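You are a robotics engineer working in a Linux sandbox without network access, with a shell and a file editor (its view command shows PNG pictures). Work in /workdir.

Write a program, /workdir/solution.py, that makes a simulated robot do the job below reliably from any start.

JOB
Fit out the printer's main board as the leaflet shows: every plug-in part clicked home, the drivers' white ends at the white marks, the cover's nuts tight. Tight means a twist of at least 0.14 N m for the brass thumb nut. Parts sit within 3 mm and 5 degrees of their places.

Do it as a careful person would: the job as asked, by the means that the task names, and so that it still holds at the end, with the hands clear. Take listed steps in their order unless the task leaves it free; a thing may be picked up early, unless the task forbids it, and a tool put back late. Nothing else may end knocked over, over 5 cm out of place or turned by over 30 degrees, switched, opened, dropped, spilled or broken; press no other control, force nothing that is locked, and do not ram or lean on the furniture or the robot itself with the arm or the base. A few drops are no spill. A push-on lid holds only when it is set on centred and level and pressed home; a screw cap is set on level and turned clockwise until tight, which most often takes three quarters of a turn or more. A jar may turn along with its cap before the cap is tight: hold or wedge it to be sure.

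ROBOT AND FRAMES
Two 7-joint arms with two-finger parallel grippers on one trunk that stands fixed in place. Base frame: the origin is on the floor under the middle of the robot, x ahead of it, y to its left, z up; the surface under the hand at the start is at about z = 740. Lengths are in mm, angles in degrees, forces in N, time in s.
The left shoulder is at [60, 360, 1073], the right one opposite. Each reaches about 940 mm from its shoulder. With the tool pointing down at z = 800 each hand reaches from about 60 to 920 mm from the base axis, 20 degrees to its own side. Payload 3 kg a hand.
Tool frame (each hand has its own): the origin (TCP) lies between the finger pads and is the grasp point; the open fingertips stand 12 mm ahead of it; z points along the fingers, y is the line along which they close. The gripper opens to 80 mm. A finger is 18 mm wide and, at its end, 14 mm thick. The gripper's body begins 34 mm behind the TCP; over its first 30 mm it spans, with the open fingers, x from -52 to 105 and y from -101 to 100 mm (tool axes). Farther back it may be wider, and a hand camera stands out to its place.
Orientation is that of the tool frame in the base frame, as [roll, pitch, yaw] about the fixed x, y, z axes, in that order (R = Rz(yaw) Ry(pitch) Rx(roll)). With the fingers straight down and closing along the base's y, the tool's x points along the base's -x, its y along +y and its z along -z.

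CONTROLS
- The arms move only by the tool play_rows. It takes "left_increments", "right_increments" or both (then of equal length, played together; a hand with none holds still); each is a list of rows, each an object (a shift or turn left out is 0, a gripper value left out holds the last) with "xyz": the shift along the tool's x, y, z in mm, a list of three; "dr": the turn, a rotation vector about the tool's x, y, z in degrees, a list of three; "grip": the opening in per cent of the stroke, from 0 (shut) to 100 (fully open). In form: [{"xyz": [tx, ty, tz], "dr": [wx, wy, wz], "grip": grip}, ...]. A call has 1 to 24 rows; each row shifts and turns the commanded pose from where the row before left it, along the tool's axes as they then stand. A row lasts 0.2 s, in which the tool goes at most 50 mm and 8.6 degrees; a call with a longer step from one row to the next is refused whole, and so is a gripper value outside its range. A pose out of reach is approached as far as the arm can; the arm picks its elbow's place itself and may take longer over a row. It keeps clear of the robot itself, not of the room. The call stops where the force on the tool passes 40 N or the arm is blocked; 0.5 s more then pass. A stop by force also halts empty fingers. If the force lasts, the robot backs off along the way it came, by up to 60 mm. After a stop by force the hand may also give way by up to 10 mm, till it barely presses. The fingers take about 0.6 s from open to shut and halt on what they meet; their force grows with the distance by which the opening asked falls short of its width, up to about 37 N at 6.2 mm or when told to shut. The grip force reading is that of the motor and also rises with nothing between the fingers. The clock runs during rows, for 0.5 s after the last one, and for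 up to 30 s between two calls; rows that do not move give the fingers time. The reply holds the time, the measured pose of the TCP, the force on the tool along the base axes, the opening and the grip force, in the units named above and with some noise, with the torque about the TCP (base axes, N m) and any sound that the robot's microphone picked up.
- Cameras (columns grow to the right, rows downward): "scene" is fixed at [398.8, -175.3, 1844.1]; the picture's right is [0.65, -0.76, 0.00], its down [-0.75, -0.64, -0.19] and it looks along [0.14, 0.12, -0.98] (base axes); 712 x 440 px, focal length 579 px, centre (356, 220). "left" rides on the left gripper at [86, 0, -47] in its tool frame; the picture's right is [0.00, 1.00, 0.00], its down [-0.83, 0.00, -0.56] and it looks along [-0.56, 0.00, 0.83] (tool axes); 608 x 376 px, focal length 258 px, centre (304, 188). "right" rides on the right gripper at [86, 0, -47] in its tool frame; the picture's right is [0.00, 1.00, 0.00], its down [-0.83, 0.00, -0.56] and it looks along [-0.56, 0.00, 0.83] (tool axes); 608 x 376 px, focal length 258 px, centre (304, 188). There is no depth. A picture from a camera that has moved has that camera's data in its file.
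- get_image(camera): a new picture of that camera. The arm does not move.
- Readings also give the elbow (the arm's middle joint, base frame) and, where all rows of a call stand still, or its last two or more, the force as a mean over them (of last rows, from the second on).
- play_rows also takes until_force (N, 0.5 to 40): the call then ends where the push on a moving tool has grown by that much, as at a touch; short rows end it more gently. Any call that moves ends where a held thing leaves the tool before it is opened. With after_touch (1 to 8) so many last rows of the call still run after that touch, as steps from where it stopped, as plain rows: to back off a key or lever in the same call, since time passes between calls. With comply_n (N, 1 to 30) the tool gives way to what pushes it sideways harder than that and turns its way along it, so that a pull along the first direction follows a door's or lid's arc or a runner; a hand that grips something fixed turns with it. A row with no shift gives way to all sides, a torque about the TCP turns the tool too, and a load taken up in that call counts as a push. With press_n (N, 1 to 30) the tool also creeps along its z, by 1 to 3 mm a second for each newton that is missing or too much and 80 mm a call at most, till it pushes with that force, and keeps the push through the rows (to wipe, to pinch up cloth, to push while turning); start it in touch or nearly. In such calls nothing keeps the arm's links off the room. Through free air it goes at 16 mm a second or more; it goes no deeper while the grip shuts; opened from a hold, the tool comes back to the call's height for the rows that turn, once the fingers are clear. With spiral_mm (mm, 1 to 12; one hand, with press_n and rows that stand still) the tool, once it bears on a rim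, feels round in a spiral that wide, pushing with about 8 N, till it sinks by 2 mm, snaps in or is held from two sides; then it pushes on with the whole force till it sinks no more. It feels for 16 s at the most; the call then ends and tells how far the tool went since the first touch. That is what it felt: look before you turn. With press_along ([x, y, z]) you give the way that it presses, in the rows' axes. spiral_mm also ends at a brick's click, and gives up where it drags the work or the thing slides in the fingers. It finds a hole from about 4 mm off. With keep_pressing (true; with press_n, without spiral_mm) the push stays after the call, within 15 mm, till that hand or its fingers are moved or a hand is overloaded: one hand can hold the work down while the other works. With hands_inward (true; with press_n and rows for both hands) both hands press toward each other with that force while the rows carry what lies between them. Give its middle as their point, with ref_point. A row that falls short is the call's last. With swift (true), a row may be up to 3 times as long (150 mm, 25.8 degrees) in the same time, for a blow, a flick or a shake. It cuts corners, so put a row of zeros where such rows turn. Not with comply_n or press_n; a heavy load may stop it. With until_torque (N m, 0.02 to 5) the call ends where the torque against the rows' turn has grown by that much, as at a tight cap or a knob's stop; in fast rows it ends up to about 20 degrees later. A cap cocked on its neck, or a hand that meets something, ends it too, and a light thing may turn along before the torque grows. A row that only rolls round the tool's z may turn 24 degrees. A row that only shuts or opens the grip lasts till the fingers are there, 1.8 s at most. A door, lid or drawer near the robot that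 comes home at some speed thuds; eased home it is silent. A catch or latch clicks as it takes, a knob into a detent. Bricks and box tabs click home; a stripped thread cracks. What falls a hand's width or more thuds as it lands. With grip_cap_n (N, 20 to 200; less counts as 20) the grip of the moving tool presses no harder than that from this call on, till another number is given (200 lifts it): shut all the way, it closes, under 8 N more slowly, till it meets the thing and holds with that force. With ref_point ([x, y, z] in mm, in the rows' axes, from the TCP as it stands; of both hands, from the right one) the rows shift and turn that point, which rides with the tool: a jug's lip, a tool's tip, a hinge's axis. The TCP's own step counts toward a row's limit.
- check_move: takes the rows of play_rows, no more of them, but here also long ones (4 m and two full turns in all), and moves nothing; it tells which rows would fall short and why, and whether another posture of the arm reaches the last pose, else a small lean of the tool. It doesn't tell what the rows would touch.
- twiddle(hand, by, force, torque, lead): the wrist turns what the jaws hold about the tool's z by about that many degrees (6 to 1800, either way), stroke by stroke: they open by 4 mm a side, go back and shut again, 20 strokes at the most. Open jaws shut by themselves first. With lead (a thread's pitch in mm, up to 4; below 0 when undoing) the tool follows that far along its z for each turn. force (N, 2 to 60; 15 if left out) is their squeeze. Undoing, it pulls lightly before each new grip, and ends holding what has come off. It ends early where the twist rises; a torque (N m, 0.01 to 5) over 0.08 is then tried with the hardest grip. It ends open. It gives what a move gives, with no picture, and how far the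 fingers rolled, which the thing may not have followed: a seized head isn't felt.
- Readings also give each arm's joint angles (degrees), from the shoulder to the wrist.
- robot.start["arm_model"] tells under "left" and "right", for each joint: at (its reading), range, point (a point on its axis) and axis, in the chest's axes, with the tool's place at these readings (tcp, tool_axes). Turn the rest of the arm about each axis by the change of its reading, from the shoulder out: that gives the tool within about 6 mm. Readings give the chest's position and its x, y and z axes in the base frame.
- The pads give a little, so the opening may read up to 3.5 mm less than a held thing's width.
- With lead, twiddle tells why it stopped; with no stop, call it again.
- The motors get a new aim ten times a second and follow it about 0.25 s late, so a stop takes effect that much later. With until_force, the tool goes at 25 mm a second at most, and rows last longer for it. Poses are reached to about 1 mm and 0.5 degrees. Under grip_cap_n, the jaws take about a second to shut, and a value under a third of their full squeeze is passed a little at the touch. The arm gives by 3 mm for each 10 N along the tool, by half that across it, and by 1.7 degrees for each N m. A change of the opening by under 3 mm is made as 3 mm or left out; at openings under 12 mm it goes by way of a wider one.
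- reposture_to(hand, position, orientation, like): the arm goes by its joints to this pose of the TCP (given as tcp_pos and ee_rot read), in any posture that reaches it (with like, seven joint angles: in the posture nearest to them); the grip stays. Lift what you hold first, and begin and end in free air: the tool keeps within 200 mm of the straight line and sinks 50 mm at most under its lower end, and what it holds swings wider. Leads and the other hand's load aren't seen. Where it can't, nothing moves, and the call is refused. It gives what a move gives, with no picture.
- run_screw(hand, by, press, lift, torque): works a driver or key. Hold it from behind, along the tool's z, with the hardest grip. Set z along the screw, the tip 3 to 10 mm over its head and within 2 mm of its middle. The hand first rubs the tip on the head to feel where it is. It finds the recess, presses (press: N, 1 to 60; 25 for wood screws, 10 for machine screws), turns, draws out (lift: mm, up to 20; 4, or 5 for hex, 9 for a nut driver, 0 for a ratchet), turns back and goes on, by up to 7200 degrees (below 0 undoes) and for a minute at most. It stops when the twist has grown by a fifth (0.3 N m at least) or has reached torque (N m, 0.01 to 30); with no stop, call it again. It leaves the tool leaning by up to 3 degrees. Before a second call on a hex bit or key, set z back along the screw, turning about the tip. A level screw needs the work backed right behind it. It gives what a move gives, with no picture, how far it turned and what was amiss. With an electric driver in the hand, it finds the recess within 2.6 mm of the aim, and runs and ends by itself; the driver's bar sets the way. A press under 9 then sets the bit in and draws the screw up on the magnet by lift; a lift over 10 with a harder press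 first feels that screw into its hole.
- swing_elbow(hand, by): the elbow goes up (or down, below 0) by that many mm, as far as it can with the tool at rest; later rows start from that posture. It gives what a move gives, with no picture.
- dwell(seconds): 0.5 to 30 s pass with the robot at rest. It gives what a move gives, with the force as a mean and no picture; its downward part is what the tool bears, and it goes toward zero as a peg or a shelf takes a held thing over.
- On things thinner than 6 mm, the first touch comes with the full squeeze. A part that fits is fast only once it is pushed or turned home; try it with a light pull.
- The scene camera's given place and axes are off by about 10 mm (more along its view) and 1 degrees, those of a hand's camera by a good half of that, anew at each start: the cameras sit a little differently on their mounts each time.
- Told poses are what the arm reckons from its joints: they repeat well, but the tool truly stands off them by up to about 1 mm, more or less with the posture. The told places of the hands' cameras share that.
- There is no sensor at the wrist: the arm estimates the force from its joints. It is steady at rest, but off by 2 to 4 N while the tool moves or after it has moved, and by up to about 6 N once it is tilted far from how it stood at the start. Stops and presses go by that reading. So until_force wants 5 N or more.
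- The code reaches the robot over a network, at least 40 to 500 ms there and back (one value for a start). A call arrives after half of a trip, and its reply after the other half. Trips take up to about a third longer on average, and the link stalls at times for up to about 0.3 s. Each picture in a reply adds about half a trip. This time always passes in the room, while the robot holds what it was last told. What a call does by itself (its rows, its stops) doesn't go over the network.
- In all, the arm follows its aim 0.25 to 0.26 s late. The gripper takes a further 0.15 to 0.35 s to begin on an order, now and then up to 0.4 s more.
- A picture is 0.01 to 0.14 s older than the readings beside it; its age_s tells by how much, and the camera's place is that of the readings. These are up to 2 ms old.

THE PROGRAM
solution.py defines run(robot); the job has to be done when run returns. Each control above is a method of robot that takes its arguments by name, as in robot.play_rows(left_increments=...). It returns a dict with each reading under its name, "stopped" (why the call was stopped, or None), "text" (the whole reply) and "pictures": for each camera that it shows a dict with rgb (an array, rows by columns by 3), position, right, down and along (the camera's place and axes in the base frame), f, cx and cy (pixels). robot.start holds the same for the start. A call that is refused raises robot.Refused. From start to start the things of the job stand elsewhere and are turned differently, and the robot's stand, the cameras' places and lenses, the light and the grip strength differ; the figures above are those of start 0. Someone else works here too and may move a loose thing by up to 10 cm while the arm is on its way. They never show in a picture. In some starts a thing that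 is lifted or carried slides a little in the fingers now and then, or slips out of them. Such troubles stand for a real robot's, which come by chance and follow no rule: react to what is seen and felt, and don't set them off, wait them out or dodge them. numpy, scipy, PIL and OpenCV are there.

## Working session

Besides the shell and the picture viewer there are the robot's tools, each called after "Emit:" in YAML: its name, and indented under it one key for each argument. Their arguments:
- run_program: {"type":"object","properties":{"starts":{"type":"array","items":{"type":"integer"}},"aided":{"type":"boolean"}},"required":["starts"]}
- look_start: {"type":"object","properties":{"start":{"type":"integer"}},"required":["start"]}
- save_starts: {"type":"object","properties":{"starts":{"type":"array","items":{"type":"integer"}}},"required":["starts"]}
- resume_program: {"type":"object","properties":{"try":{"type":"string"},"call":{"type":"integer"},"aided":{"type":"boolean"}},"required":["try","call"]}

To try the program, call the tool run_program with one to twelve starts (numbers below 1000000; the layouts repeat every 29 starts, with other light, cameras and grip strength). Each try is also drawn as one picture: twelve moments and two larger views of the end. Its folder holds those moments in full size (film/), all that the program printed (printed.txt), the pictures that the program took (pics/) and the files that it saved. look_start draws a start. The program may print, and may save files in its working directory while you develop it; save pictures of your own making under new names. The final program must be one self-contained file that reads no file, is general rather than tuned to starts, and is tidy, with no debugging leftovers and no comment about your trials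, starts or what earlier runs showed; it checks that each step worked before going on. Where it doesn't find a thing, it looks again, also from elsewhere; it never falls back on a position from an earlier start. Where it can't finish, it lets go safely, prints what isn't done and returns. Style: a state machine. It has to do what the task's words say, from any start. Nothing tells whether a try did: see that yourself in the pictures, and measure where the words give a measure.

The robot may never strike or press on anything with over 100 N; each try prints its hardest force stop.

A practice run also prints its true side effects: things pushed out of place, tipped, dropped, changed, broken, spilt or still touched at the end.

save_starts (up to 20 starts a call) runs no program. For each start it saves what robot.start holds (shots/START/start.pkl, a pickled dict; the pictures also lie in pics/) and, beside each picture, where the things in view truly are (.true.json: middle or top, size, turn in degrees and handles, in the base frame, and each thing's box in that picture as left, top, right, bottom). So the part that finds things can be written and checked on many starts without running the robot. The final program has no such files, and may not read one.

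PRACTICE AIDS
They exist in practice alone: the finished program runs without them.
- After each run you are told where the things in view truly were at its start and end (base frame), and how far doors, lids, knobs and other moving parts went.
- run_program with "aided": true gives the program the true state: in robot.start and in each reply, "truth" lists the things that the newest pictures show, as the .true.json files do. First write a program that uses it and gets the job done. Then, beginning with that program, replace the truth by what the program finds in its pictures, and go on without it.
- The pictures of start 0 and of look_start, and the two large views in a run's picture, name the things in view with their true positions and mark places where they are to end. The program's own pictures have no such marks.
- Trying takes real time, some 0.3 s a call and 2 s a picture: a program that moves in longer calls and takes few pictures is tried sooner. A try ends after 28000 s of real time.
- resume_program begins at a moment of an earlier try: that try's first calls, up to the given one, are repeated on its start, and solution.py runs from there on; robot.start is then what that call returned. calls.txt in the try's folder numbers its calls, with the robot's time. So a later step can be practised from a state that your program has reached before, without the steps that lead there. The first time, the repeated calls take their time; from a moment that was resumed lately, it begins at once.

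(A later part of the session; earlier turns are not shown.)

```bash
cd /workdir; wc -l src/*; cat src/a_base.py src/b1_vision.py
```

```text
   85 src/a_base.py
  368 src/b1_vision.py
  109 src/b2_models.py
  338 src/b3_scene.py
  140 src/b4_world.py
  173 src/c_arm.py
  271 src/d_plan.py
  384 src/e_job.py
 1868 total
import copy
import enum
import itertools
from collections import namedtuple
from functools import cached_property

import cv2
import numpy as np
from scipy.spatial.transform import Rotation

# ---------------------------------------------------------------------------------------------
# Poses: 4 x 4 matrices, mm and degrees
# ---------------------------------------------------------------------------------------------

UP = np.array([0.0, 0.0, 1.0])


def pose(rotation=np.eye(3), position=(0, 0, 0)):
    matrix = np.eye(4)
    matrix[:3, :3], matrix[:3, 3] = rotation, position
    return matrix


def shift(x=0.0, y=0.0, z=0.0):
    return pose(position=(x, y, z))


def turn(x=0.0, y=0.0, z=0.0):
    return pose(cv2.Rodrigues(np.radians([x, y, z]).astype(float))[0])


def nudge(change):
    """The pose for three shifts followed by a rotation vector."""
    return shift(*change[:3]) @ turn(*change[3:6])


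def inverse(matrix):
    return pose(matrix[:3, :3].T, -matrix[:3, :3].T @ matrix[:3, 3])


def apply(matrix, points):
    return np.asarray(points, float) @ matrix[:3, :3].T + matrix[:3, 3]


def rotation_vector(matrix):
    return Rotation.from_matrix(matrix[:3, :3]).as_rotvec(degrees=True)


def unit(vectors):
    return vectors / np.maximum(np.linalg.norm(vectors, axis=-1, keepdims=True), 1e-9)


def wrap(angle):
    return (angle + 180.0) % 360.0 - 180.0


def heading(vector):
    return np.degrees(np.arctan2(vector[1], vector[0]))


def apart(one, other):
    """The distance of two points as seen from above."""
    return float(np.hypot(one[0] - other[0], one[1] - other[1]))


def hand_pose(position, yaw=0.0, pitch=0.0):
    """A tool that points down and closes level. Its camera's side rises with the pitch."""
    return shift(*position) @ turn(z=yaw) @ turn(y=180) @ turn(y=pitch)


def yaw_of(tool):
    return wrap(heading(tool[:3, 1]) - 90.0)


def pitch_of(tool):
    return np.degrees(np.arctan2(tool[2, 0], -tool[2, 2]))


def squared(tool):
    """The nearest tool pose that closes level."""
    return hand_pose(tool[:3, 3], yaw_of(tool), pitch_of(tool))


def at_height(matrix, z):
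    return shift(z=z - matrix[2, 3]) @ matrix


# ---------------------------------------------------------------------------------------------
# Shapes: things made of upright prisms, sampled on their faces and along their edges
# ---------------------------------------------------------------------------------------------

RED, ORANGE, YELLOW, GREEN, BLUE, PALE, DARK, GOLD, ANY, CLEAR = range(10)
Prism = namedtuple("Prism", "outline low high colour")


def box(x, y, z, colour):
    """A box from three ranges; a single number stands for a range of that size about zero."""
    x, y, z = (span if np.ndim(span) else (-span / 2, span / 2) for span in (x, y, z))
    return Prism(np.array([(x[0], y[0]), (x[1], y[0]), (x[1], y[1]), (x[0], y[1])], float), *z, colour)


def cylinder(diameter, z, colour, sides=20):
    angles = np.linspace(0, 2 * np.pi, sides, endpoint=False)
    return Prism(diameter / 2 * np.c_[np.cos(angles), np.sin(angles)], *z, colour)


def moved(prisms, place):
    """The prisms at a place that leaves them upright."""
    return [Prism(prism.outline @ place[:2, :2].T + place[:2, 3], prism.low + place[2, 3], prism.high + place[2, 3],
                  prism.colour) for prism in prisms]


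def spread(start, end, pitch):
    """Points in the middles of equal pieces of a line."""
    count = max(1, int(round(np.linalg.norm(np.subtract(end, start)) / pitch)))
    return np.linspace(start, end, 2 * count + 1)[1::2]


class Shape:
    def __init__(self, prisms, pitch=2.0):
        self.prisms = prisms
        planes, faces, edges, corners = [], [], [], []
        for prism in prisms:
            low, high = (np.c_[prism.outline, np.full(len(prism.outline), z)] for z in (prism.low, prism.high))
            sides = unit(np.cross(np.roll(low, -1, 0) - low, UP))
            if prism.colour != CLEAR:
                caps = [(0, 0, 1, -prism.high), (0, 0, -1, prism.low)]
                planes.append(np.r_[np.c_[sides, -np.sum(sides * low, 1)], caps])
            corners += [low, high]
            reach = prism.outline.min(0), prism.outline.max(0)
            mesh = max(pitch, min(reach[1] - reach[0]) / 16)
            grid = np.array([(x, y, 0) for x in spread(reach[0][0], reach[1][0], mesh)
                             for y in spread(reach[0][1], reach[1][1], mesh)])
            cell = np.prod(reach[1] - reach[0]) / len(grid)
            grid = grid[(grid @ sides.T < np.sum(sides * low, 1)).all(1)]
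            faces += [(grid + UP * prism.high, UP, cell, prism.colour), (grid + UP * prism.low, -UP, cell, prism.colour)]
            for k, side in enumerate(sides):
                way = low[(k + 1) % len(low)] - low[k]
                along, upright = spread(0 * way, way, pitch), spread(low[k], high[k], pitch)
                wall = (along[:, None] + upright).reshape(-1, 3)
                faces.append((wall, side, np.linalg.norm(way) * (prism.high - prism.low) / len(wall), prism.colour))
                edges += [(high[k] + along, unit(way), side, UP), (upright, UP, side, sides[k - 1])]
                if prism.high - prism.low > 1.0:
                    edges.append((low[k] + along, unit(way), side, -UP))
        self.planes = np.concatenate(planes)
        self.first_planes = np.cumsum([0] + [len(group) for group in planes[:-1]])
        self.corners = np.concatenate(corners)
        self.faces, self.edges = self.table(faces), self.table(edges)
        self.points = np.concatenate([self.corners, self.edges[0], self.faces[0]])

    @staticmethod
    def table(groups):
        counts = [len(group[0]) for group in groups]
        columns = list(zip(*groups))
        return [np.concatenate(columns[0])] + [np.repeat(np.array(column), counts, 0) for column in columns[1:]]

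    @cached_property
    def skin(self):
        """The face points of a known colour that no other prism covers, with their normals, areas and colours."""
        points, normals, _, colours = self.faces
        heights = (points + 0.1 * normals) @ self.planes[:, :3].T + self.planes[:, 3]
        bare = (np.maximum.reduceat(heights, self.first_planes, 1) > 0).all(1) & (colours < ANY)
        return [column[bare] for column in self.faces]

    def open_to(self, points, eye):
        """Tells for points of the shape whether none of its prisms lies between them and an eye."""
        start = points @ self.planes[:, :3].T + self.planes[:, 3] + 0.05
        slope = self.planes[:, :3] @ eye + self.planes[:, 3] - start + 1e-9
        crossing = -start / slope
        enter = np.maximum.reduceat(np.where(slope < 0, crossing, 0), self.first_planes, 1)
        leave = np.minimum.reduceat(np.where(slope > 0, crossing, 1), self.first_planes, 1)
        return ~(np.maximum(enter, 0) < leave).any(1)

    def faces_from(self, eye):
        """The face points that an eye sees, with the solid angle and the colour of each."""
        points, normals, areas, colours = self.faces
        sight = eye - points
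        angles = areas * np.sum(normals * sight, 1) / np.linalg.norm(sight, axis=1) ** 3
        seen = np.flatnonzero((angles > 0) & (colours < ANY))
        seen = seen[self.open_to(points[seen] + 0.1 * normals[seen], eye)]
        return points[seen], angles[seen], colours[seen]

    def edges_from(self, eye):
        """The points and directions of the outlines and creases that an eye sees."""
        points, directions, one, other = self.edges
        front = [np.sum(normals * (eye - points), 1) > 0 for normals in (one, other)]
        crease = np.sum(one * other, 1) < 0.5
        seen = np.flatnonzero((front[0] != front[1]) | (front[0] & crease))
        seen = seen[self.open_to(points[seen], eye)]
        return points[seen], directions[seen]


# ---------------------------------------------------------------------------------------------
# Pictures
# ---------------------------------------------------------------------------------------------

TABLE_TINT = np.array([0.80, 0.955, 1.0], np.float32)
# What a matching pixel of each colour counts, and what it costs to claim any pixel.
GAIN = np.array([200, 200, 200, 200, 200, 130, 100, 130], np.float32)
CLAIM = np.array([100, 100, 100, 100, 100, 50, 40, 40], np.float32)
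# Corners of a finger's end and of its slanted root: x, y beyond the pad, z in the tool frame.
FINGER_END = list(itertools.product((-9.5, 9.5), (0.0, 14.5), (-6.0, 11.0)))
FINGER_ROOT = (list(itertools.product((-10.0, 10.0), (7.0, 17.0), (-5.0,)))
               + list(itertools.product((-11.0, 11.0), (14.0, 27.0), (-24.0, -34.0))))


def ramp(values, start, end):
    return np.clip((values - start) / (end - start), 0, 1)


class View:
    """A picture of a hand's camera, with the pose and opening that the hand had."""

    def __init__(self, arm, picture):
        self.arm, self.tool, self.gap = arm, arm.tool, arm.gap
        self.rgb = np.asarray(picture["rgb"], np.float32)
        self.size = np.array(self.rgb.shape[1::-1])
        self.focal, self.centre = picture["f"], np.array([picture["cx"], picture["cy"]]) - 0.5

    @cached_property
    def evidence(self):
        """What each pixel says for each colour: above zero for it, below zero against it."""
        return ((GAIN * self.colour_shares() - CLAIM) * self.clear[..., None]).astype(np.int8)

    def copy(self):
        """The same view with evidence of its own."""
        twin = copy.copy(self)
        twin.evidence = self.evidence.copy()
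        return twin

    @property
    def camera(self):
        return self.tool @ self.arm.mount

    def pixels(self, points, to_camera=None):
        points = apply(inverse(self.camera) if to_camera is None else to_camera, points)
        return self.focal * points[..., :2] / np.maximum(points[..., 2:], 1.0) + self.centre

    def cells(self, points, to_camera=None):
        """The rows and columns of points; those outside the picture fall on its border, which is masked."""
        pixels = np.clip(self.pixels(points, to_camera) + 0.5, 0, self.size - 1).astype(int)
        return pixels[..., 1], pixels[..., 0]

    @staticmethod
    def sample(image, pixels):
        """The image's values at pixel places, zero outside of it."""
        places = np.clip(pixels, -9, 9999).astype(np.float32)
        values = cv2.remap(image, places.reshape(len(places), -1, 2), None, cv2.INTER_LINEAR)
        return values.reshape(pixels.shape[:-1] + image.shape[2:])

    def outline(self, mask, points, value):
        hull = cv2.convexHull(np.round(np.clip(self.pixels(points), -3000, 3000)).astype(np.int32))
        cv2.fillConvexPoly(mask, hull, value)

    def silhouette(self, prisms, place, rim):
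        """A mask of the pixels that prisms cover, widened by a rim."""
        mask = np.zeros(self.rgb.shape[:2], np.uint8)
        for outline, low, high, colour in prisms:
            if colour != CLEAR:
                self.outline(mask, apply(place, [(x, y, z) for x, y in outline for z in (low, high)]), 1)
        return cv2.dilate(mask, np.ones((2 * rim + 1, 2 * rim + 1), np.uint8)) > 0

    def explain(self, prisms, place):
        """Takes the colours of a known thing out of the evidence for others."""
        for colour in {prism.colour for prism in prisms} - {ANY, CLEAR}:
            mask = self.silhouette([prism for prism in prisms if prism.colour == colour], place, 1)
            layer = self.evidence[..., colour]
            layer[mask] = np.minimum(layer[mask], 0)

    def cover_up(self, part):
        """Takes all that a known loose part shows out of the evidence for others."""
        mask = self.silhouette(part.kind.shape.prisms, part.place, 1)
        self.evidence[mask] = np.minimum(self.evidence[mask], 0)

    def tell_greens_apart(self, board):
        """Keeps of the green on the board only what is yellower than the board itself."""
        layer, mask = self.evidence[..., GREEN], self.silhouette(PLATES, board, 1)
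        chroma = np.diff(cv2.GaussianBlur(self.rgb, (0, 0), 1.0)[mask][:, [0, 2, 1]])
        if (layer[mask] > 0).any():
            own = np.median(chroma[layer[mask] > 0], 0)
            yellower = ramp(chroma @ (-own[1], own[0]) / (own @ own), 0.13, 0.33)
            layer[mask] = ((layer[mask] + CLAIM[GREEN]) * yellower - CLAIM[GREEN]) * self.clear[mask]

    def without_fingers(self, tool, gap):
        """One where neither a finger of a hand nor the picture's border is."""
        mask = np.ones(self.rgb.shape[:2], np.float32)
        for sign, corners in itertools.product((-1, 1), (FINGER_END, FINGER_ROOT)):
            self.outline(mask, apply(tool, np.add(corners, (0, gap / 2, 0)) * (1, sign, 1)), 0)
        return cv2.erode(mask, np.ones((5, 5), np.uint8), borderValue=0)

    @cached_property
    def clear(self):
        return self.without_fingers(self.tool, self.gap)

    def colour_shares(self):
        """How well each pixel fits each colour, after the table's tint has set the white balance."""
        smooth = cv2.GaussianBlur(self.rgb, (0, 0), 0.6)
        some = smooth[::4, ::4].reshape(-1, 3) + 1
        ratios = some[:, :2] / some[:, 2:]
        table = some[(abs(ratios - TABLE_TINT[:2]) < (0.2, 0.12)).all(1) & (ratios[:, 0] < 0.95 * ratios[:, 1])
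                     & (some[:, 2] > 50)]
        if len(table) < 0.05 * len(some):
            table = np.median(some[:, 2]) * TABLE_TINT[None]
        tint = np.median(table / table[:, 2:], 0)
        red, green, blue = cv2.split(smooth * (TABLE_TINT / tint / np.percentile(table[:, 2], 65)).astype(np.float32))
        top, low = np.maximum(np.maximum(red, green), blue), np.minimum(green, blue)
        scale = np.maximum(top + 0.1, 0.45)
        warm = ramp((red - low) / scale, 0.14, 0.26) * ramp((red - green) / scale, -0.12, -0.03)
        hue = (green - blue) / np.maximum(red - low, 0.01)
        past_red, past_orange = ramp(hue, 0.1, 0.22), ramp(hue, 0.48, 0.62)
        grey = ramp((np.maximum(green, blue) - red) / scale, 0.13, 0.06) * (1 - warm) * ramp(top, 0.35, 0.5)
        greenish = ramp((green - np.maximum(red, blue)) / scale, 0.03, 0.13)
        bluish = ramp((blue - np.maximum(1.05 * green, red)) / scale, 0.06, 0.15)
        return cv2.merge([warm * (1 - past_red) * ramp(hue, -0.6, -0.3), warm * past_red * (1 - past_orange),
                          warm * past_orange, greenish, bluish, grey, ramp(top, 0.45, 0.28) * (1 - greenish),
                          cv2.dilate(warm * past_orange, np.ones((3, 3), np.uint8))])


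# ---------------------------------------------------------------------------------------------
# Fitting shapes to pictures
# ---------------------------------------------------------------------------------------------

def agreement(shape, place, views, offsets=np.zeros((1, 3))):
    """For shifted places of a shape: how many pixels speak for it, and how many could."""
    score, most = np.zeros(len(offsets)), np.full(len(offsets), 1e-6)
    for view in views:
        points, angles, colours = shape.faces_from(apply(inverse(place), view.camera[:3, 3]))
        rows, columns = view.cells(apply(place, points) + offsets[:, None])
        weights = view.clear[rows, columns] * angles * view.focal ** 2
        score += np.sum(weights * view.evidence[rows, columns, colours], 1)
        most += weights @ (GAIN - CLAIM)[colours]
    return score, most


def share_of(shape, place, views):
    """How well the colours suit a shape at a place, one at best."""
    score, most = agreement(shape, place, views)
    return score[0] / most[0]


def level_offsets(reach, step):
    steps = np.arange(-reach, reach + step / 2, step)
    return np.array([(x, y, 0.0) for x in steps for y in steps])


def best_place(shape, places, views, offsets):
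    """The best of some places, each tried with all offsets: its score, its share and itself."""
    results = []
    for place in places:
        score, most = agreement(shape, place, views, offsets)
        best = score.argmax()
        results.append((score[best], score[best] / most[best], shift(*offsets[best]) @ place))
    return max(results, key=lambda result: result[0])


def climb(shape, place, views, axes, steps):
    """Shifts a shape along some axes, in ever finer steps, to where it agrees best."""
    pattern = np.array(list(itertools.product((0, -1, 1), repeat=len(axes)))) @ axes
    for step in steps:
        place = best_place(shape, [place], views, step * pattern)[2]
    return place


def agreements(shape, turns, origins, views):
    """A quick measure of agreement for many poses at once, which leaves out what the shape hides of itself."""
    points, normals, areas, colours = shape.skin
    score = 0.0
    for view in views:
        to_camera = inverse(view.camera)
        axes, origin = (to_camera[:3, :3] @ turns).transpose(0, 2, 1), apply(to_camera, origins)[:, None]
        rows, columns = view.cells(points @ axes + origin, np.eye(4))
        facing = np.maximum(-(axes @ origin.transpose(0, 2, 1))[..., 0] @ normals.T, 0)
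        score += (view.evidence[rows, columns, colours] * facing) @ areas / np.linalg.norm(origin[:, 0], axis=1) ** 3
    return score


def tumble(shape, views, point, colour, floor, least_upward=-1.0):
    """Poses of any turn that suit the colours round a point of one colour, by a random search; the best first."""
    random = np.random.default_rng(0)
    points, _, _, colours = shape.skin
    middle = points.mean(0)
    turns = Rotation.from_quat(random.normal(size=(int(5000 / (1 - least_upward)), 4))).as_matrix()
    turns = turns[turns[:, 2, 2] >= least_upward]
    anchors = (random.choice(points[colours == colour], len(turns)) + points[colours == colour].mean(0)) / 2
    turns, centres = turns[:, None], (point + np.einsum("nij,nj->ni", turns, middle - anchors))[:, None]
    for count, size in ((120, 1.0), (100, 0.8), (70, 0.6), (50, 0.5), (40, 0.35), (30, 0.25), (24, 0.15), (24, 0.0)):
        origins = centres - turns @ middle
        sunk = np.maximum(floor - 1.0 - origins[..., 2] - (turns[..., 2, :] @ shape.corners.T).min(-1), 0)[..., None] * UP
        scores = agreements(shape, turns.reshape(-1, 3, 3), (origins + sunk).reshape(-1, 3), views).reshape(len(turns), -1)
        scores[turns[..., 2, 2] < least_upward] = -np.inf
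        best = np.argsort(-scores.max(1))[:count]
        turns, centres = (values[best, scores.argmax(1)[best], None] for values in (turns, centres + sunk))
        steps = size * random.normal(size=(count, 1500 // count, 6)) * (np.arange(1500 // count) > 0)[:, None]
        spins = Rotation.from_rotvec(16.0 * steps[..., 3:].reshape(-1, 3), degrees=True).as_matrix()
        turns, centres = spins.reshape(count, -1, 3, 3) @ turns, centres + 3.0 * steps[..., :3]
    return [pose(rotation, centre - rotation @ middle) for rotation, centre in zip(turns[:, 0], centres[:, 0])]


def turned(place, angle):
    """A place turned about the upright through its origin."""
    return pose(turn(z=angle)[:3, :3] @ place[:3, :3], place[:3, 3])


def find_edges(view, shape, to_camera, reach, clear):
    """Matches a shape's edges to the picture: points, normals, the lines found and their weights."""
    points, directions = shape.edges_from(inverse(to_camera)[:3, 3])
    pixels = view.pixels(points, to_camera)
    along = unit(view.pixels(points + 0.1 * directions, to_camera) - pixels)
    normals = along[:, ::-1] * (1, -1)
    steps = np.arange(-reach - 1.0, reach + 1.1, 0.5)
    probes = pixels[:, None] + normals[:, None] * steps[:, None]
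    usable = (view.sample(clear, probes) > 0.99).all(1) if len(points) else np.zeros(0, bool)
    points, pixels, along, normals, probes = (item[usable] for item in (points, pixels, along, normals, probes))
    if not len(points):
        return points, normals, np.zeros(0), np.zeros(0)
    profiles = sum(view.sample(view.rgb, probes + side * along[:, None]) for side in (-1, 0, 1)) / 3
    slopes = np.linalg.norm(profiles[:, 2:] - profiles[:, :-2], axis=2)
    slopes = (slopes[:, :-2] + 2 * slopes[:, 1:-1] + slopes[:, 2:]) / 4
    steps = steps[2:-2]
    peaks = (slopes[:, 1:-1] >= slopes[:, :-2]) & (slopes[:, 1:-1] > slopes[:, 2:])
    merit = peaks * np.sqrt(slopes[:, 1:-1]) * np.exp(-0.5 * (steps[1:-1] / (0.6 * reach)) ** 2)
    index, best = np.arange(len(points)), merit.argmax(1) + 1
    before, peak, after = (slopes[index, best + k] for k in (-1, 0, 1))
    found = steps[best] + np.clip(0.25 * (before - after) / np.minimum(before - 2 * peak + after, -1e-6), -0.5, 0.5)
    return points, normals, np.sum(pixels * normals, 1) + found, ramp(peak, 5.0, 25.0) * (merit.max(1) > 0)


def fit_edges(sightings, spreads, reaches=(4.0, 3.0, 2.0, 2.0), start=None):
    """Finds the values that lay shapes' edges on those of pictures.

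    A sighting is a view, a shape, a function from the values to the shape's pose before the camera,
    and the mask of usable pixels. The spreads tell how far from zero each value may be expected.
    Returns the values and the share of the edges that were met.
    """
    spreads = np.asarray(spreads, float)
    values = np.zeros(len(spreads)) if start is None else np.array(start, float)
    for reach in reaches:
        matches = [find_edges(view, shape, where(values), reach, clear) for view, shape, where, clear in sightings]
        strength = np.concatenate([match[3] for match in matches])

        def misses(trial):
            return np.concatenate([np.sum(view.pixels(points, where(trial)) * normals, 1) - lines
                                   for (view, _, where, _), (points, normals, lines, _) in zip(sightings, matches)])

        miss = misses(values)
        slopes = np.stack([(misses(values + step) - miss) / 0.01 for step in 0.01 * np.eye(len(values))], 1)
        change = np.zeros(len(values))
        for width in (reach, 0.5 * reach, 0.25 * reach, 0.25 * reach):
            weighted = slopes.T * strength / (1 + ((miss + slopes @ change) / width) ** 2) ** 2
            change = -np.linalg.solve(weighted @ slopes + np.diag(spreads ** -2), weighted @ miss + values / spreads ** 2)
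        values = values + change
        miss = miss + slopes @ change
    return values, float(np.sum(strength * (abs(miss) < 0.8)) / max(len(miss), 1))
```

```bash
cd /workdir; cat src/b2_models.py src/b3_scene.py
```

```text
# ---------------------------------------------------------------------------------------------
# The parts, the board and what else stands on the table
# ---------------------------------------------------------------------------------------------

UPRIGHT, INVERTED, ON_SIDE, ON_END, ON_OTHER_END = turn(), turn(x=180), turn(y=90), turn(x=90), turn(x=-90)


class Kind:
    """A kind of part. Its frame has the origin under its foot, z up as fitted and y as the fingers close.

    period: the turn about z after which it looks the same, zero if it is round
    rests: the ways it can lie on the table
    hold: the height of the TCP over its foot when it is held for fitting
    split: the height at which two hands meet when one passes it to the other
    """

    def __init__(self, name, colour, prisms, period, rests, hold, split):
        self.name, self.colour, self.period, self.rests = name, colour, period, rests
        self.hold, self.split = hold, split
        body = next(prism for prism in prisms if prism.colour == colour)
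        self.colours = {prism.colour for prism in prisms}
        self.middle = np.r_[0.0, 0.0, (body.low + body.high) / 2]
        self.shape, self.rough = Shape(prisms, max(1.0, np.ptp(prisms[-1].outline) / 50)), Shape(prisms, 3.0)
        self.size = np.ptp(Shape([prism for prism in prisms if prism.colour < ANY]).corners, axis=0)


def fuse(name, colour):
    blades = [box(0.6, span, (0.2, 6.9), PALE) for span in ((-7.3, -2.0), (2.0, 7.3))]
    return Kind(name, colour, [box(4.6, 18.7, (6.9, 19.8), colour)] + blades, 180,
                [ON_SIDE, ON_END, INVERTED, UPRIGHT], 26.0, 13.0)


DRIVER = Kind("driver", BLUE, [box(13.4, (-5.5, 9.0), (8.8, 21.3), BLUE), box(13.8, (-9.8, -5.5), (8.8, 19.6), PALE),
                               box(15.0, 19.7, (7.8, 8.8), BLUE), box(12.4, 17.4, (0.0, 7.8), DARK),
                               box(12.8, 16.0, (0.3, 7.8), GOLD)],
              360, [UPRIGHT, ON_SIDE, ON_END, ON_OTHER_END, INVERTED], 23.0, 13.5)
RELAY = Kind("relay", YELLOW, [box(16.7, 20.7, (7.8, 25.2), YELLOW), box(14.4, 18.4, (0.0, 7.8), DARK)],
             180, [UPRIGHT, ON_SIDE, ON_END, INVERTED], 26.0, 15.5)
TERMINAL = Kind("terminal block", GREEN, [box(15.2, 12.1, (9.8, 22.3), GREEN), box(13.5, 8.6, (0.0, 9.8), GREEN)],
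                180, [UPRIGHT, ON_SIDE, ON_END, INVERTED], 24.0, 15.0)
RED_FUSE, BLUE_FUSE = fuse("red fuse", RED), fuse("blue fuse", BLUE)
SLEEVE = Kind("sleeve", ORANGE, [cylinder(12.0, (0.0, 39.8), ORANGE)], 0, [UPRIGHT, ON_SIDE], 38.0, 24.0)
COVER = Kind("cover", DARK, [box(39.6, 39.6, (3.7, 23.4), DARK), box(169.8, 119.8, (0.0, 3.7), CLEAR)],
             180, [UPRIGHT], 21.0, None)
NUT = Kind("nut", YELLOW, [cylinder(19.3, (5.0, 14.9), YELLOW), cylinder(10.7, (0.0, 5.0), YELLOW)],
           0, [UPRIGHT, INVERTED, ON_SIDE], 16.0, 10.0)
PLUG_INS = [DRIVER, RELAY, TERMINAL, RED_FUSE, BLUE_FUSE]

# A seat: the pose of a fitted part on the board, and how far above it the part first meets the board.
Seat = namedtuple("Seat", "kind place entry")
BOARD_HEIGHT, POST_HEIGHT = 16.2, 50.5
POSTS = [(50.0, 75.0), (-50.0, -75.0), (50.0, -75.0), (-50.0, 75.0)]


def seat(kind, x, y, z, entry):
    return Seat(kind, shift(x, y, z) @ turn(z=-90), entry)


# The leaflet's steps in their order.
STEPS = [[seat(DRIVER, 20, y, 0, 7.2) for y in (56, 28, 0, -28, -56)],
         [seat(RELAY, -28, -50, 0, 7.5)],
         [seat(BLUE_FUSE, -28, -22, -0.5, 9.8)],
         [seat(RED_FUSE, -28, -3, -0.5, 9.8)],
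         [seat(TERMINAL, -28, y, 0, 9.0) for y in (24, 52)],
         [seat(SLEEVE, x, y, 0, POST_HEIGHT) for x, y in POSTS],
         [seat(COVER, 0, 0, 40, POST_HEIGHT - 40)],
         [seat(NUT, x, y, 43.7, POST_HEIGHT - 43.7) for x, y in POSTS]]


PLATES = [box(136.3, 186.2, (-15.7, -8.0), GREEN), box(120.0, 170.0, (-1.0, 0.0), GREEN),
          box(23.7, 233.3, (-15.7, -12.3), GREEN)]


def bare_board():
    prisms = list(PLATES)
    label = {colour: box((-23.3, -14.9), 14.5, (0.0, 0.1), colour) for colour in (RED, BLUE)}
    sockets = {DRIVER: [box(22.4, 17.3, (0.0, 6.9), DARK), box((-19.35, -13.9), 16.4, (0.0, 0.1), PALE)],
               RELAY: [box(24.0, 20.0, (0.0, 7.3), PALE)],
               TERMINAL: [box(13.9, 18.9, (0.0, 8.8), GREEN)],
               RED_FUSE: [box(24.0, 10.7, (0.0, 9.4), RED), label[RED]],
               BLUE_FUSE: [box(24.0, 10.7, (0.0, 9.4), BLUE), label[BLUE]],
               SLEEVE: [cylinder(4.9, (0.0, POST_HEIGHT), ANY, 8)]}
    for kind, place, _ in itertools.chain(*STEPS):
        prisms += moved(sockets.get(kind, []), shift(*place[:2, 3]))
    return Shape(prisms, 3.0)


BOARD = bare_board()
TRAY = Shape([box(97.4, 169.0, (0.0, 5.8), PALE)]
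             + [box((-37.0, -14.0), (y - 4.5, y + 4.5), (5.8, 14.0), ANY) for y in (-30, 30)]
             + [box((26.0, 30.0), (y - 2.0, y + 2.0), (5.8, 21.0), ANY) for y in (-66, -22, 22, 66)], 3.0)
# The leaflet's front: its frame has the origin in the middle of its foot and leans back with it.
LEAFLET = Shape([box((0.0, 2.0), 420.0, (0.0, 350.0), PALE)], 7.0)
LEAFLET_LEAN = turn(y=19)


class PadLines:
    """The crisp edges of the two finger pads, in the tool frame."""
    SEGMENTS = np.array([[(8.64, 2.0, 10.35), (8.64, 8.0, 10.4)], [(8.64, 9.32, 8.0), (8.64, 9.39, -4.0)],
                         [(7.0, 7.97, -5.2), (-8.0, 7.97, -5.2)], [(-9.36, 1.5, -4.5), (-9.36, 7.5, -4.6)]])

    def __init__(self, gap):
        segments = np.concatenate([(self.SEGMENTS + (0, gap / 2, 0)) * (1, sign, 1) for sign in (-1, 1)])
        self.edges = Shape.table([(spread(start, end, 0.2), unit(end - start)) for start, end in segments])

    def edges_from(self, _):
        return self.edges


# ---------------------------------------------------------------------------------------------
# Finding things in pictures
# ---------------------------------------------------------------------------------------------

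TABLE_ABOUT = 740.0
SEARCH_HEIGHTS = (4, 11, 18, 27, 36, 45, 55, 65, 75, 88)


def from_above(views, corner, size, z, cell, blur):
    """The mean evidence for each colour on a level plane, and the plane's points. Rows run along x."""
    x, y = np.meshgrid(*(corner[k] + np.arange(0, size[k], cell) for k in (0, 1)), indexing="ij")
    points = np.stack([x, y, np.full_like(x, z)], -1)
    total, seen = np.zeros(x.shape + (len(GAIN),), np.float32), np.zeros(x.shape, np.float32)
    for view in views:
        cells = view.cells(points)
        total += view.evidence[cells]
        seen += view.clear[cells]
    mean = total / (np.maximum(seen, 2)[..., None] * (GAIN - CLAIM))
    return cv2.blur(mean, tuple(int(side / cell) // 2 * 2 + 1 for side in blur[::-1])), points


def highest(values, points):
    return points[np.unravel_index(np.argmax(values), values.shape)]


def seeing(views, point, count):
    """The views that have a point nearest to their middle."""
    return sorted(views, key=lambda view: np.linalg.norm(view.pixels(point) - view.centre))[:count]


def find_board(views):
    """The rough pose of the board, or None."""
    maps = [from_above(views, (300, -500), (700, 1000), TABLE_ABOUT + 8, 4.0, (side, side)) for side in (120, 230)]
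    middle = highest((maps[0][0] - maps[1][0])[..., GREEN], maps[0][1]) + UP * (BOARD_HEIGHT - 8)
    views = seeing(views, middle, 2)
    place = shift(*middle)
    for yaws, reach, step in ((range(0, 180, 15), 32, 8), (range(0, 360, 180), 8, 4), (range(-9, 10, 3), 6, 3)):
        _, share, place = best_place(BOARD, [turned(place, yaw) for yaw in yaws], views, level_offsets(reach, step))
    return place if share > 0.4 else None


def pad_sightings(arm, views):
    return [(view, PadLines(view.gap), lambda values: inverse(arm.mount @ nudge(values)), np.ones_like(view.clear))
            for view in views]


def calibrate_on_pads(arm, views):
    """Corrects the place of an arm's camera by where it sees the open fingers."""
    mean = cv2.GaussianBlur(np.mean([view.rgb.mean(2) for view in views], 0), (0, 0), 1.5)
    contrast = np.sqrt(np.hypot(*np.gradient(mean)))
    told, fits = arm.told_mount, []
    points = apply(inverse(told), PadLines(views[0].gap).edges[0][::5])
    for depths in np.arange(-30, 30, 1.5).reshape(8, -1):
        offsets = np.array([level_offsets(18, 0.9) + UP * depth for depth in depths])
        scores = [View.sample(contrast, views[0].pixels(points - layer[:, None], np.eye(4))).sum(1) for layer in offsets]
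        arm.mount = told @ shift(*highest(np.array(scores), offsets))
        values, fit = fit_edges(pad_sightings(arm, views), [2, 2, 2, 0.01, 0.01, 0.3], (5.0, 3.0, 2.0))
        fits.append((fit, arm.mount @ nudge(values)))
    arm.mount = max(fits, key=lambda result: result[0])[1]


def calibrate_on_board(arm, views, board):
    """Corrects the aim of an arm's camera; returns the board's pose as this arm reckons it, and the fit."""
    for steps in ((4, 4, 2, 2), (1, 1, 0.5)):
        board = climb(BOARD, board, views, np.eye(3), steps)
        board = best_place(BOARD, [turned(board, yaw) for yaw in range(-4, 5)], views, level_offsets(1, 1))[2]

    def board_before(view):
        return lambda values: inverse(view.camera @ nudge(values)) @ board @ shift(*values[6:9]) @ turn(z=values[9])

    sightings = [(view, BOARD, board_before(view), view.clear) for view in views] + pad_sightings(arm, views)
    values, share = fit_edges(sightings, [2, 2, 2, 1, 1, 1, 5, 5, 5, 2], (7.0, 5.0, 4.0, 3.0, 2.0, 2.0))
    arm.mount = arm.mount @ nudge(values)
    return board @ shift(*values[6:9]) @ turn(z=values[9]), share


def fit_place(shape, place, views, spreads, reaches, masks=None):
    """Shifts a shape along, and turns it about, the base's axes till its edges fit. Gives its pose and the fit."""
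    middle = apply(place, shape.corners).mean(0)

    def moved_by(values):
        return shift(*middle) @ nudge(values) @ shift(*-middle) @ place

    def before(view):
        to_camera = inverse(view.camera)
        return lambda values: to_camera @ moved_by(values)

    masks = masks or [view.clear for view in views]
    values, share = fit_edges([(view, shape, before(view), mask) for view, mask in zip(views, masks)], spreads, reaches)
    return moved_by(values), share


def find_leaflet(views, board):
    """The pose of the leaflet, or None. Behind the board, the table ends at the white margin of its foot."""
    votes, points = from_above(views, board[:2, 3] + (80, -350), (260, 700), board[2, 3] - BOARD_HEIGHT, 2.0, (2, 2))
    pale, middle = votes[..., PALE], np.array(votes.shape[1::-1]) / 2
    lines = []
    for yaw in np.arange(-15.0, 15.1, 0.5):
        to_level = cv2.getRotationMatrix2D(tuple(middle), -yaw, 1.0)
        level = cv2.warpAffine(pale, to_level, pale.shape[::-1], borderMode=cv2.BORDER_REPLICATE)
        bands = cv2.blur(level, (211, 5))
        steps = bands[5:] - bands[:-5]
        row, column = np.unravel_index(steps.argmax(), steps.shape)
        foot = cv2.invertAffineTransform(to_level) @ (column, row + 2.5, 1)
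        lines.append((steps[row, column], yaw, points[0, 0] + 2.0 * np.r_[foot[::-1], 0]))
    step, yaw, foot = max(lines, key=lambda line: line[0])
    return shift(*foot) @ turn(z=yaw) @ LEAFLET_LEAN if step > 0.5 else None


def find_tray(views, board):
    """The pose of the tray, which lies to the left of the board, or None."""
    level = board[2, 3] - BOARD_HEIGHT
    votes, points = from_above(views, board[:2, 3] + (-200, 100), (400, 400), level + 6, 4.0, (100, 170))
    place = at_height(shift(*highest(votes[..., PALE], points)), level)
    views = seeing(views, place[:3, 3], 4)
    for yaws, reach, step in ((range(-40, 41, 10), 24, 8), (range(-6, 7, 2), 6, 3)):
        _, share, place = best_place(TRAY, [turned(place, yaw) for yaw in yaws], views, level_offsets(reach, step))
    return fit_place(TRAY, place, views, [4, 4, 0.1, 0.01, 0.01, 3], (5.0, 3.0, 2.0))[0] if share > 0.3 else None


class Part:
    """A loose part where it was last seen."""

    def __init__(self, kind, place, score=0.0, share=1.0, fit=0.0):
        self.kind, self.place, self.score, self.share, self.fit = kind, place, score, share, fit

    @property
    def centre(self):
        return apply(self.place, self.kind.middle)

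    @property
    def bottom(self):
        return apply(self.place, self.kind.shape.corners)[:, 2].min()

    @property
    def upright(self):
        return self.place[2, 2] > 0.8

    @property
    def certain(self):
        """Whether colours and edges leave no doubt about its pose."""
        return self.share > 0.75 and self.fit > 0.55

    def lies_like(self, other):
        """Whether another part of the kind has about the same pose."""
        cosines = np.diag(inverse(self.place) @ other.place)[:3]
        along = abs(cosines[2]) if self.kind is SLEEVE else cosines[2]
        across = {0: 1.0, 180: abs(cosines[0]), 360: cosines[0]}[self.kind.period]
        return min(along, across) > 0.94 and np.linalg.norm(self.centre - other.centre) < 4.0

    def moved(self, change):
        """The part shifted by a pose's position and turned by its rotation about its own middle."""
        return Part(self.kind, shift(*self.centre) @ change @ shift(*-self.centre) @ self.place)

    def levelled(self):
        """The part turned on to its nearest face, and the angle of that turn."""
        if self.kind.period or abs(self.place[2, 2]) > 0.7:
            axis = np.argmax(abs(self.place[2, :3]))
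            upward = self.place[:3, axis] * np.sign(self.place[2, axis])
        else:
            upward = unit(UP - self.place[2, 2] * self.place[:3, 2])
        lean = np.degrees(np.arccos(min(upward[2], 1.0)))
        return self.moved(turn(*lean * unit(np.cross(upward, UP)))), lean

    def on_floor(self, floor):
        """The part as it comes to rest at a height."""
        level = self.levelled()[0]
        return level.moved(shift(z=floor - level.bottom))

    def stances(self):
        """The poses that the part cannot be told apart in. Lying, a round part has its y level."""
        if self.kind.period:
            return [self.place @ turn(z=angle) for angle in range(0, 360, self.kind.period)]
        if abs(self.place[2, 2]) > 0.7:
            return [self.place @ turn(z=angle) for angle in range(0, 360, 15)]
        place = self.place @ turn(z=heading(self.place[2]))
        ends = [place] + [place @ shift(z=self.kind.size[2]) @ turn(x=180)] * (self.kind is SLEEVE)
        return [end @ turn(z=angle) for end in ends for angle in (0, 180)]


def resting(kind, rotation, point):
    """The pose of a part that is turned in a given way and rests on a point."""
    place = rotation @ shift(*-kind.middle)
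    return shift(*point) @ shift(z=-apply(place, kind.shape.corners)[:, 2].min()) @ place


def guesses(kinds, views, point, all_rests):
    """Poses of parts resting near a point, the one that suits the colours best first."""
    found = []
    for kind in kinds:
        for rest in kind.rests if all_rests else kind.rests[:2]:
            period = kind.period if rest[2, 2] ** 2 > 0.5 else 180 if kind is SLEEVE else 360
            for first in range(0, max(period, 1), 90):
                places = [resting(kind, turn(z=yaw) @ rest, point) for yaw in range(first, first + 90, 18 if period else 90)]
                score, share, place = best_place(kind.rough, places, views, level_offsets(8, 2.7))
                found.append((score, kind, period, place))
    parts = []
    for _, kind, period, place in sorted(found, key=lambda item: -item[0])[:8]:
        options = [(climb(kind.rough, shift(z=rise) @ place, views, np.eye(3)[:2], (2.0, 2.0, 1.0)), 1 - 0.03 * rise)
                   for rise in (0, 3, 6)]
        place, trust = max(options, key=lambda option: agreement(kind.rough, option[0], views)[0] * option[1])
        middle = shift(*apply(place, kind.middle))
        places = [middle @ turn(z=yaw) @ inverse(middle) @ place for yaw in (range(-12, 13, 6) if period else (0,))]
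        score, share, place = best_place(kind.shape, places, views, level_offsets(1.0, 1.0))
        parts.append(Part(kind, place, score * trust, share))
    return sorted(parts, key=lambda part: -part.score)


def tumbled(kinds, views, point, colour, floor, count):
    """Unlike poses of parts that lie anyhow at a point, the one that suits the colours best first."""
    parts = []
    for kind in kinds:
        unlike = []
        for place in tumble(kind.rough, views, point, colour, floor):
            part = Part(kind, place)
            if len(unlike) < count and not any(part.lies_like(other) for other in unlike):
                score, most = agreement(kind.shape, place, views)
                unlike.append(Part(kind, place, score[0], score[0] / most[0]))
        parts += unlike
    return sorted(parts, key=lambda part: -part.score)


def settle(part, views, floor):
    """Fits a part to the edges of close pictures; one that lies about flat on its floor is laid on it."""
    kind = part.kind
    place, fit = fit_place(kind.shape, part.place, views, [3, 3, 3, 6, 6, 10], (5.0, 4.0, 3.0, 2.0, 2.0))
    level, lean = Part(kind, place).levelled()
    for drop, leeway in ((floor - level.bottom, 0.1), (0.0, 1.0)) if lean < 12.0 and abs(level.bottom - floor) < 4.0 else ():
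        flat, flat_fit = fit_place(kind.shape, shift(z=drop) @ level.place, views, [2, 2, leeway, 0.001, 0.001, 5],
                                   (3.0, 2.0, 2.0))
        if flat_fit > fit - 0.12:
            place, fit = flat, flat_fit
            break
    score, most = agreement(kind.shape, place, views)
    height = Part(kind, place).bottom - floor
    doubt = 0.02 * max(-height - 1.0, 0.0) + min(0.02 * max(height - 1.0, 0.0), 0.1) + 0.05 * (Part(kind, place).levelled()[1] > 6.0)
    return Part(kind, place, score[0] * (0.3 + fit) * (1 - doubt), score[0] / most[0], fit)


def find_small_parts(views, corner, size, world, all_rests):
    """The small parts in a rectangle of the table, roughly placed. The views' evidence is used up."""
    maps = [from_above(views, corner, size, world.table + height, 3.0, (9, 9)) for height in SEARCH_HEIGHTS]
    votes, points = (np.array(values) for values in zip(*maps))
    votes[(points[..., 2] > world.ceiling_at(points)) | ~world.in_work_area(points)] = -1.0
    found = []
    for colour in filter(world.kinds_of, (RED, ORANGE, YELLOW, GREEN, BLUE, DARK)):
        layer = cv2.GaussianBlur(votes[..., colour].max(0), (0, 0), 1.0)
        peaks = (layer > (0.5 if colour == DARK else 0.12)) & (layer == cv2.dilate(layer, np.ones((7, 7), np.uint8)))
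        for row, column in np.argwhere(peaks):
            point = highest(votes[:, row, column, colour], points[:, row, column])
            kinds, near, floor = world.kinds_of(colour), seeing(views, point, 3), world.floor_at(point)
            options = guesses(kinds, near, np.r_[point[:2], floor], all_rests or colour == DARK)[:1]
            if options[0].share < 0.6:
                options += tumbled(kinds, near, point, colour, floor, 1)
            found.append(max(options, key=lambda option: option.score))
    parts = []
    for part in sorted(found, key=lambda part: -part.share):
        if share_of(part.kind.shape, part.place, seeing(views, part.centre, 3)) > 0.3 and world.in_work_area(part.centre):
            parts.append(part)
            for view in views:
                view.cover_up(part)
    return parts


def examine(part, views, world):
    """The exact kind and pose of a roughly known small part."""
    kinds, floor = world.kinds_of(part.kind.colour), world.floor_at(part.centre)

    def best_of(options):
        return [settle(option, views, floor) for option in options if option.score >= 0.6 * abs(options[0].score)]

    found = best_of(guesses(kinds, views, np.r_[part.centre[:2], floor], True))
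    if not found or not max(found, key=lambda option: option.score).certain:
        found += best_of(tumbled(kinds, views, part.centre, part.kind.colour, floor, 8))
    return max(found, key=lambda option: option.score, default=None)


def find_cover(views, corner, size, world):
    """The cover in a rectangle of the table, or None. Its fan shows the place, its clear plate the turn."""
    (inner, points), (outer, _) = (from_above(views, corner, size, world.table + 20, 4.0, (side, side)) for side in (36, 80))
    allowed = world.in_work_area(points) & ~world.over_board(points)
    point = np.r_[highest((inner - outer)[..., DARK] * allowed, points)[:2], world.table]
    views = seeing(views, point, 3)
    places = [shift(*point) @ turn(z=yaw) for yaw in range(0, 90, 6)]
    _, share, place = best_place(COVER.rough, places, views, level_offsets(8, 2))
    fits = [fit_place(COVER.shape, turned(place, yaw), views, [3, 3, 0.3, 0.001, 0.001, 5], (8.0, 5.0, 3.0, 2.0, 2.0))
            for yaw in (-5, 0, 5, 85, 90, 95)]
    place, fit = max(fits, key=lambda result: result[1])
    return Part(COVER, place, share=share, fit=fit) if share > 0.3 and fit > 0.2 else None


def gripped(kind, held):
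    """A part in the tool's frame, after the pads have squared and centred it."""
    sideways = turn(x=90)
    place = inverse(sideways) @ Part(kind, sideways @ held).levelled()[0].place
    points = apply(place, kind.shape.points)
    between = points[(abs(points[:, 0]) < 9.0) & (points[:, 2] < max(11.0, points[:, 2].min() + 1)), 1]
    return Part(kind, shift(y=-(between.min() + between.max()) / 2) @ place if len(between) else place)


def find_in_hand(load, view):
    """A held part, in the tool's frame, as the hand's camera shows it. It may have slid or swung between the pads."""
    kind, to_camera = load.kind, inverse(view.arm.mount)

    def fitted(slide, swing, spreads):
        def slid(values):
            return shift(*values[:3]) @ shift(z=7) @ turn(y=swing + values[3]) @ shift(z=slide - 7) @ load.place

        values, fit = fit_edges([(view, kind.shape, lambda values: to_camera @ slid(values), view.clear)], spreads)
        return Part(kind, slid(values), share=share_of(kind.shape, view.tool @ slid(values), [view]), fit=fit)

    options = [(fitted(slide, 0, [0.01, 0.3, 1.5, 0.01]), 0.1 * (slide != 0)) for slide in (0, -3, 3, 6, 9)]
    options += [(fitted(slide, swing, [0.3, 0.3, 2, 4]), 0.25) for slide in (0, 4) for swing in (-25, -10, 10, 25)]
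    return max(options, key=lambda option: option[0].fit + option[0].share - option[1])[0]


def find_offered(part, views, giver):
    """A part in the fingers of one hand as the other hand's camera shows it."""
    masks = [view.clear * view.without_fingers(giver.tool, giver.gap) for view in views]
    place, fit = fit_place(part.kind.shape, part.place, views, [1.5, 1.5, 1.5, 4, 1, 1], (6.0, 4.0, 3.0, 2.0, 2.0), masks)
    return Part(part.kind, place, share=share_of(part.kind.shape, place, views), fit=fit)


def find_board_again(world, view, load):
    """The pose of the board as a close picture shows it past a held part."""
    mask = view.clear * ~view.silhouette(load.kind.shape.prisms, view.tool @ load.place, 3)
    return fit_place(world.assembly, world.board, [view], [1, 1, 0.02, 0.001, 0.001, 0.02], (4.0, 3.0, 2.0), [mask])[0]


def find_fitted(kind, place, views):
    """A part at or above its seat, as pictures show it."""
    options = []
    for rise in (0, 4, 7, 10):
        found, fit = fit_place(kind.shape, shift(z=rise) @ place, views, [0.3, 0.3, 0.7, 0.1, 0.1, 0.1], (3.0, 2.0, 2.0))
        options.append((Part(kind, found, share=share_of(kind.shape, found, views), fit=fit), 0.15 * (rise != 0)))
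    return max(options, key=lambda option: option[0].fit + option[0].share - option[1])[0]
```

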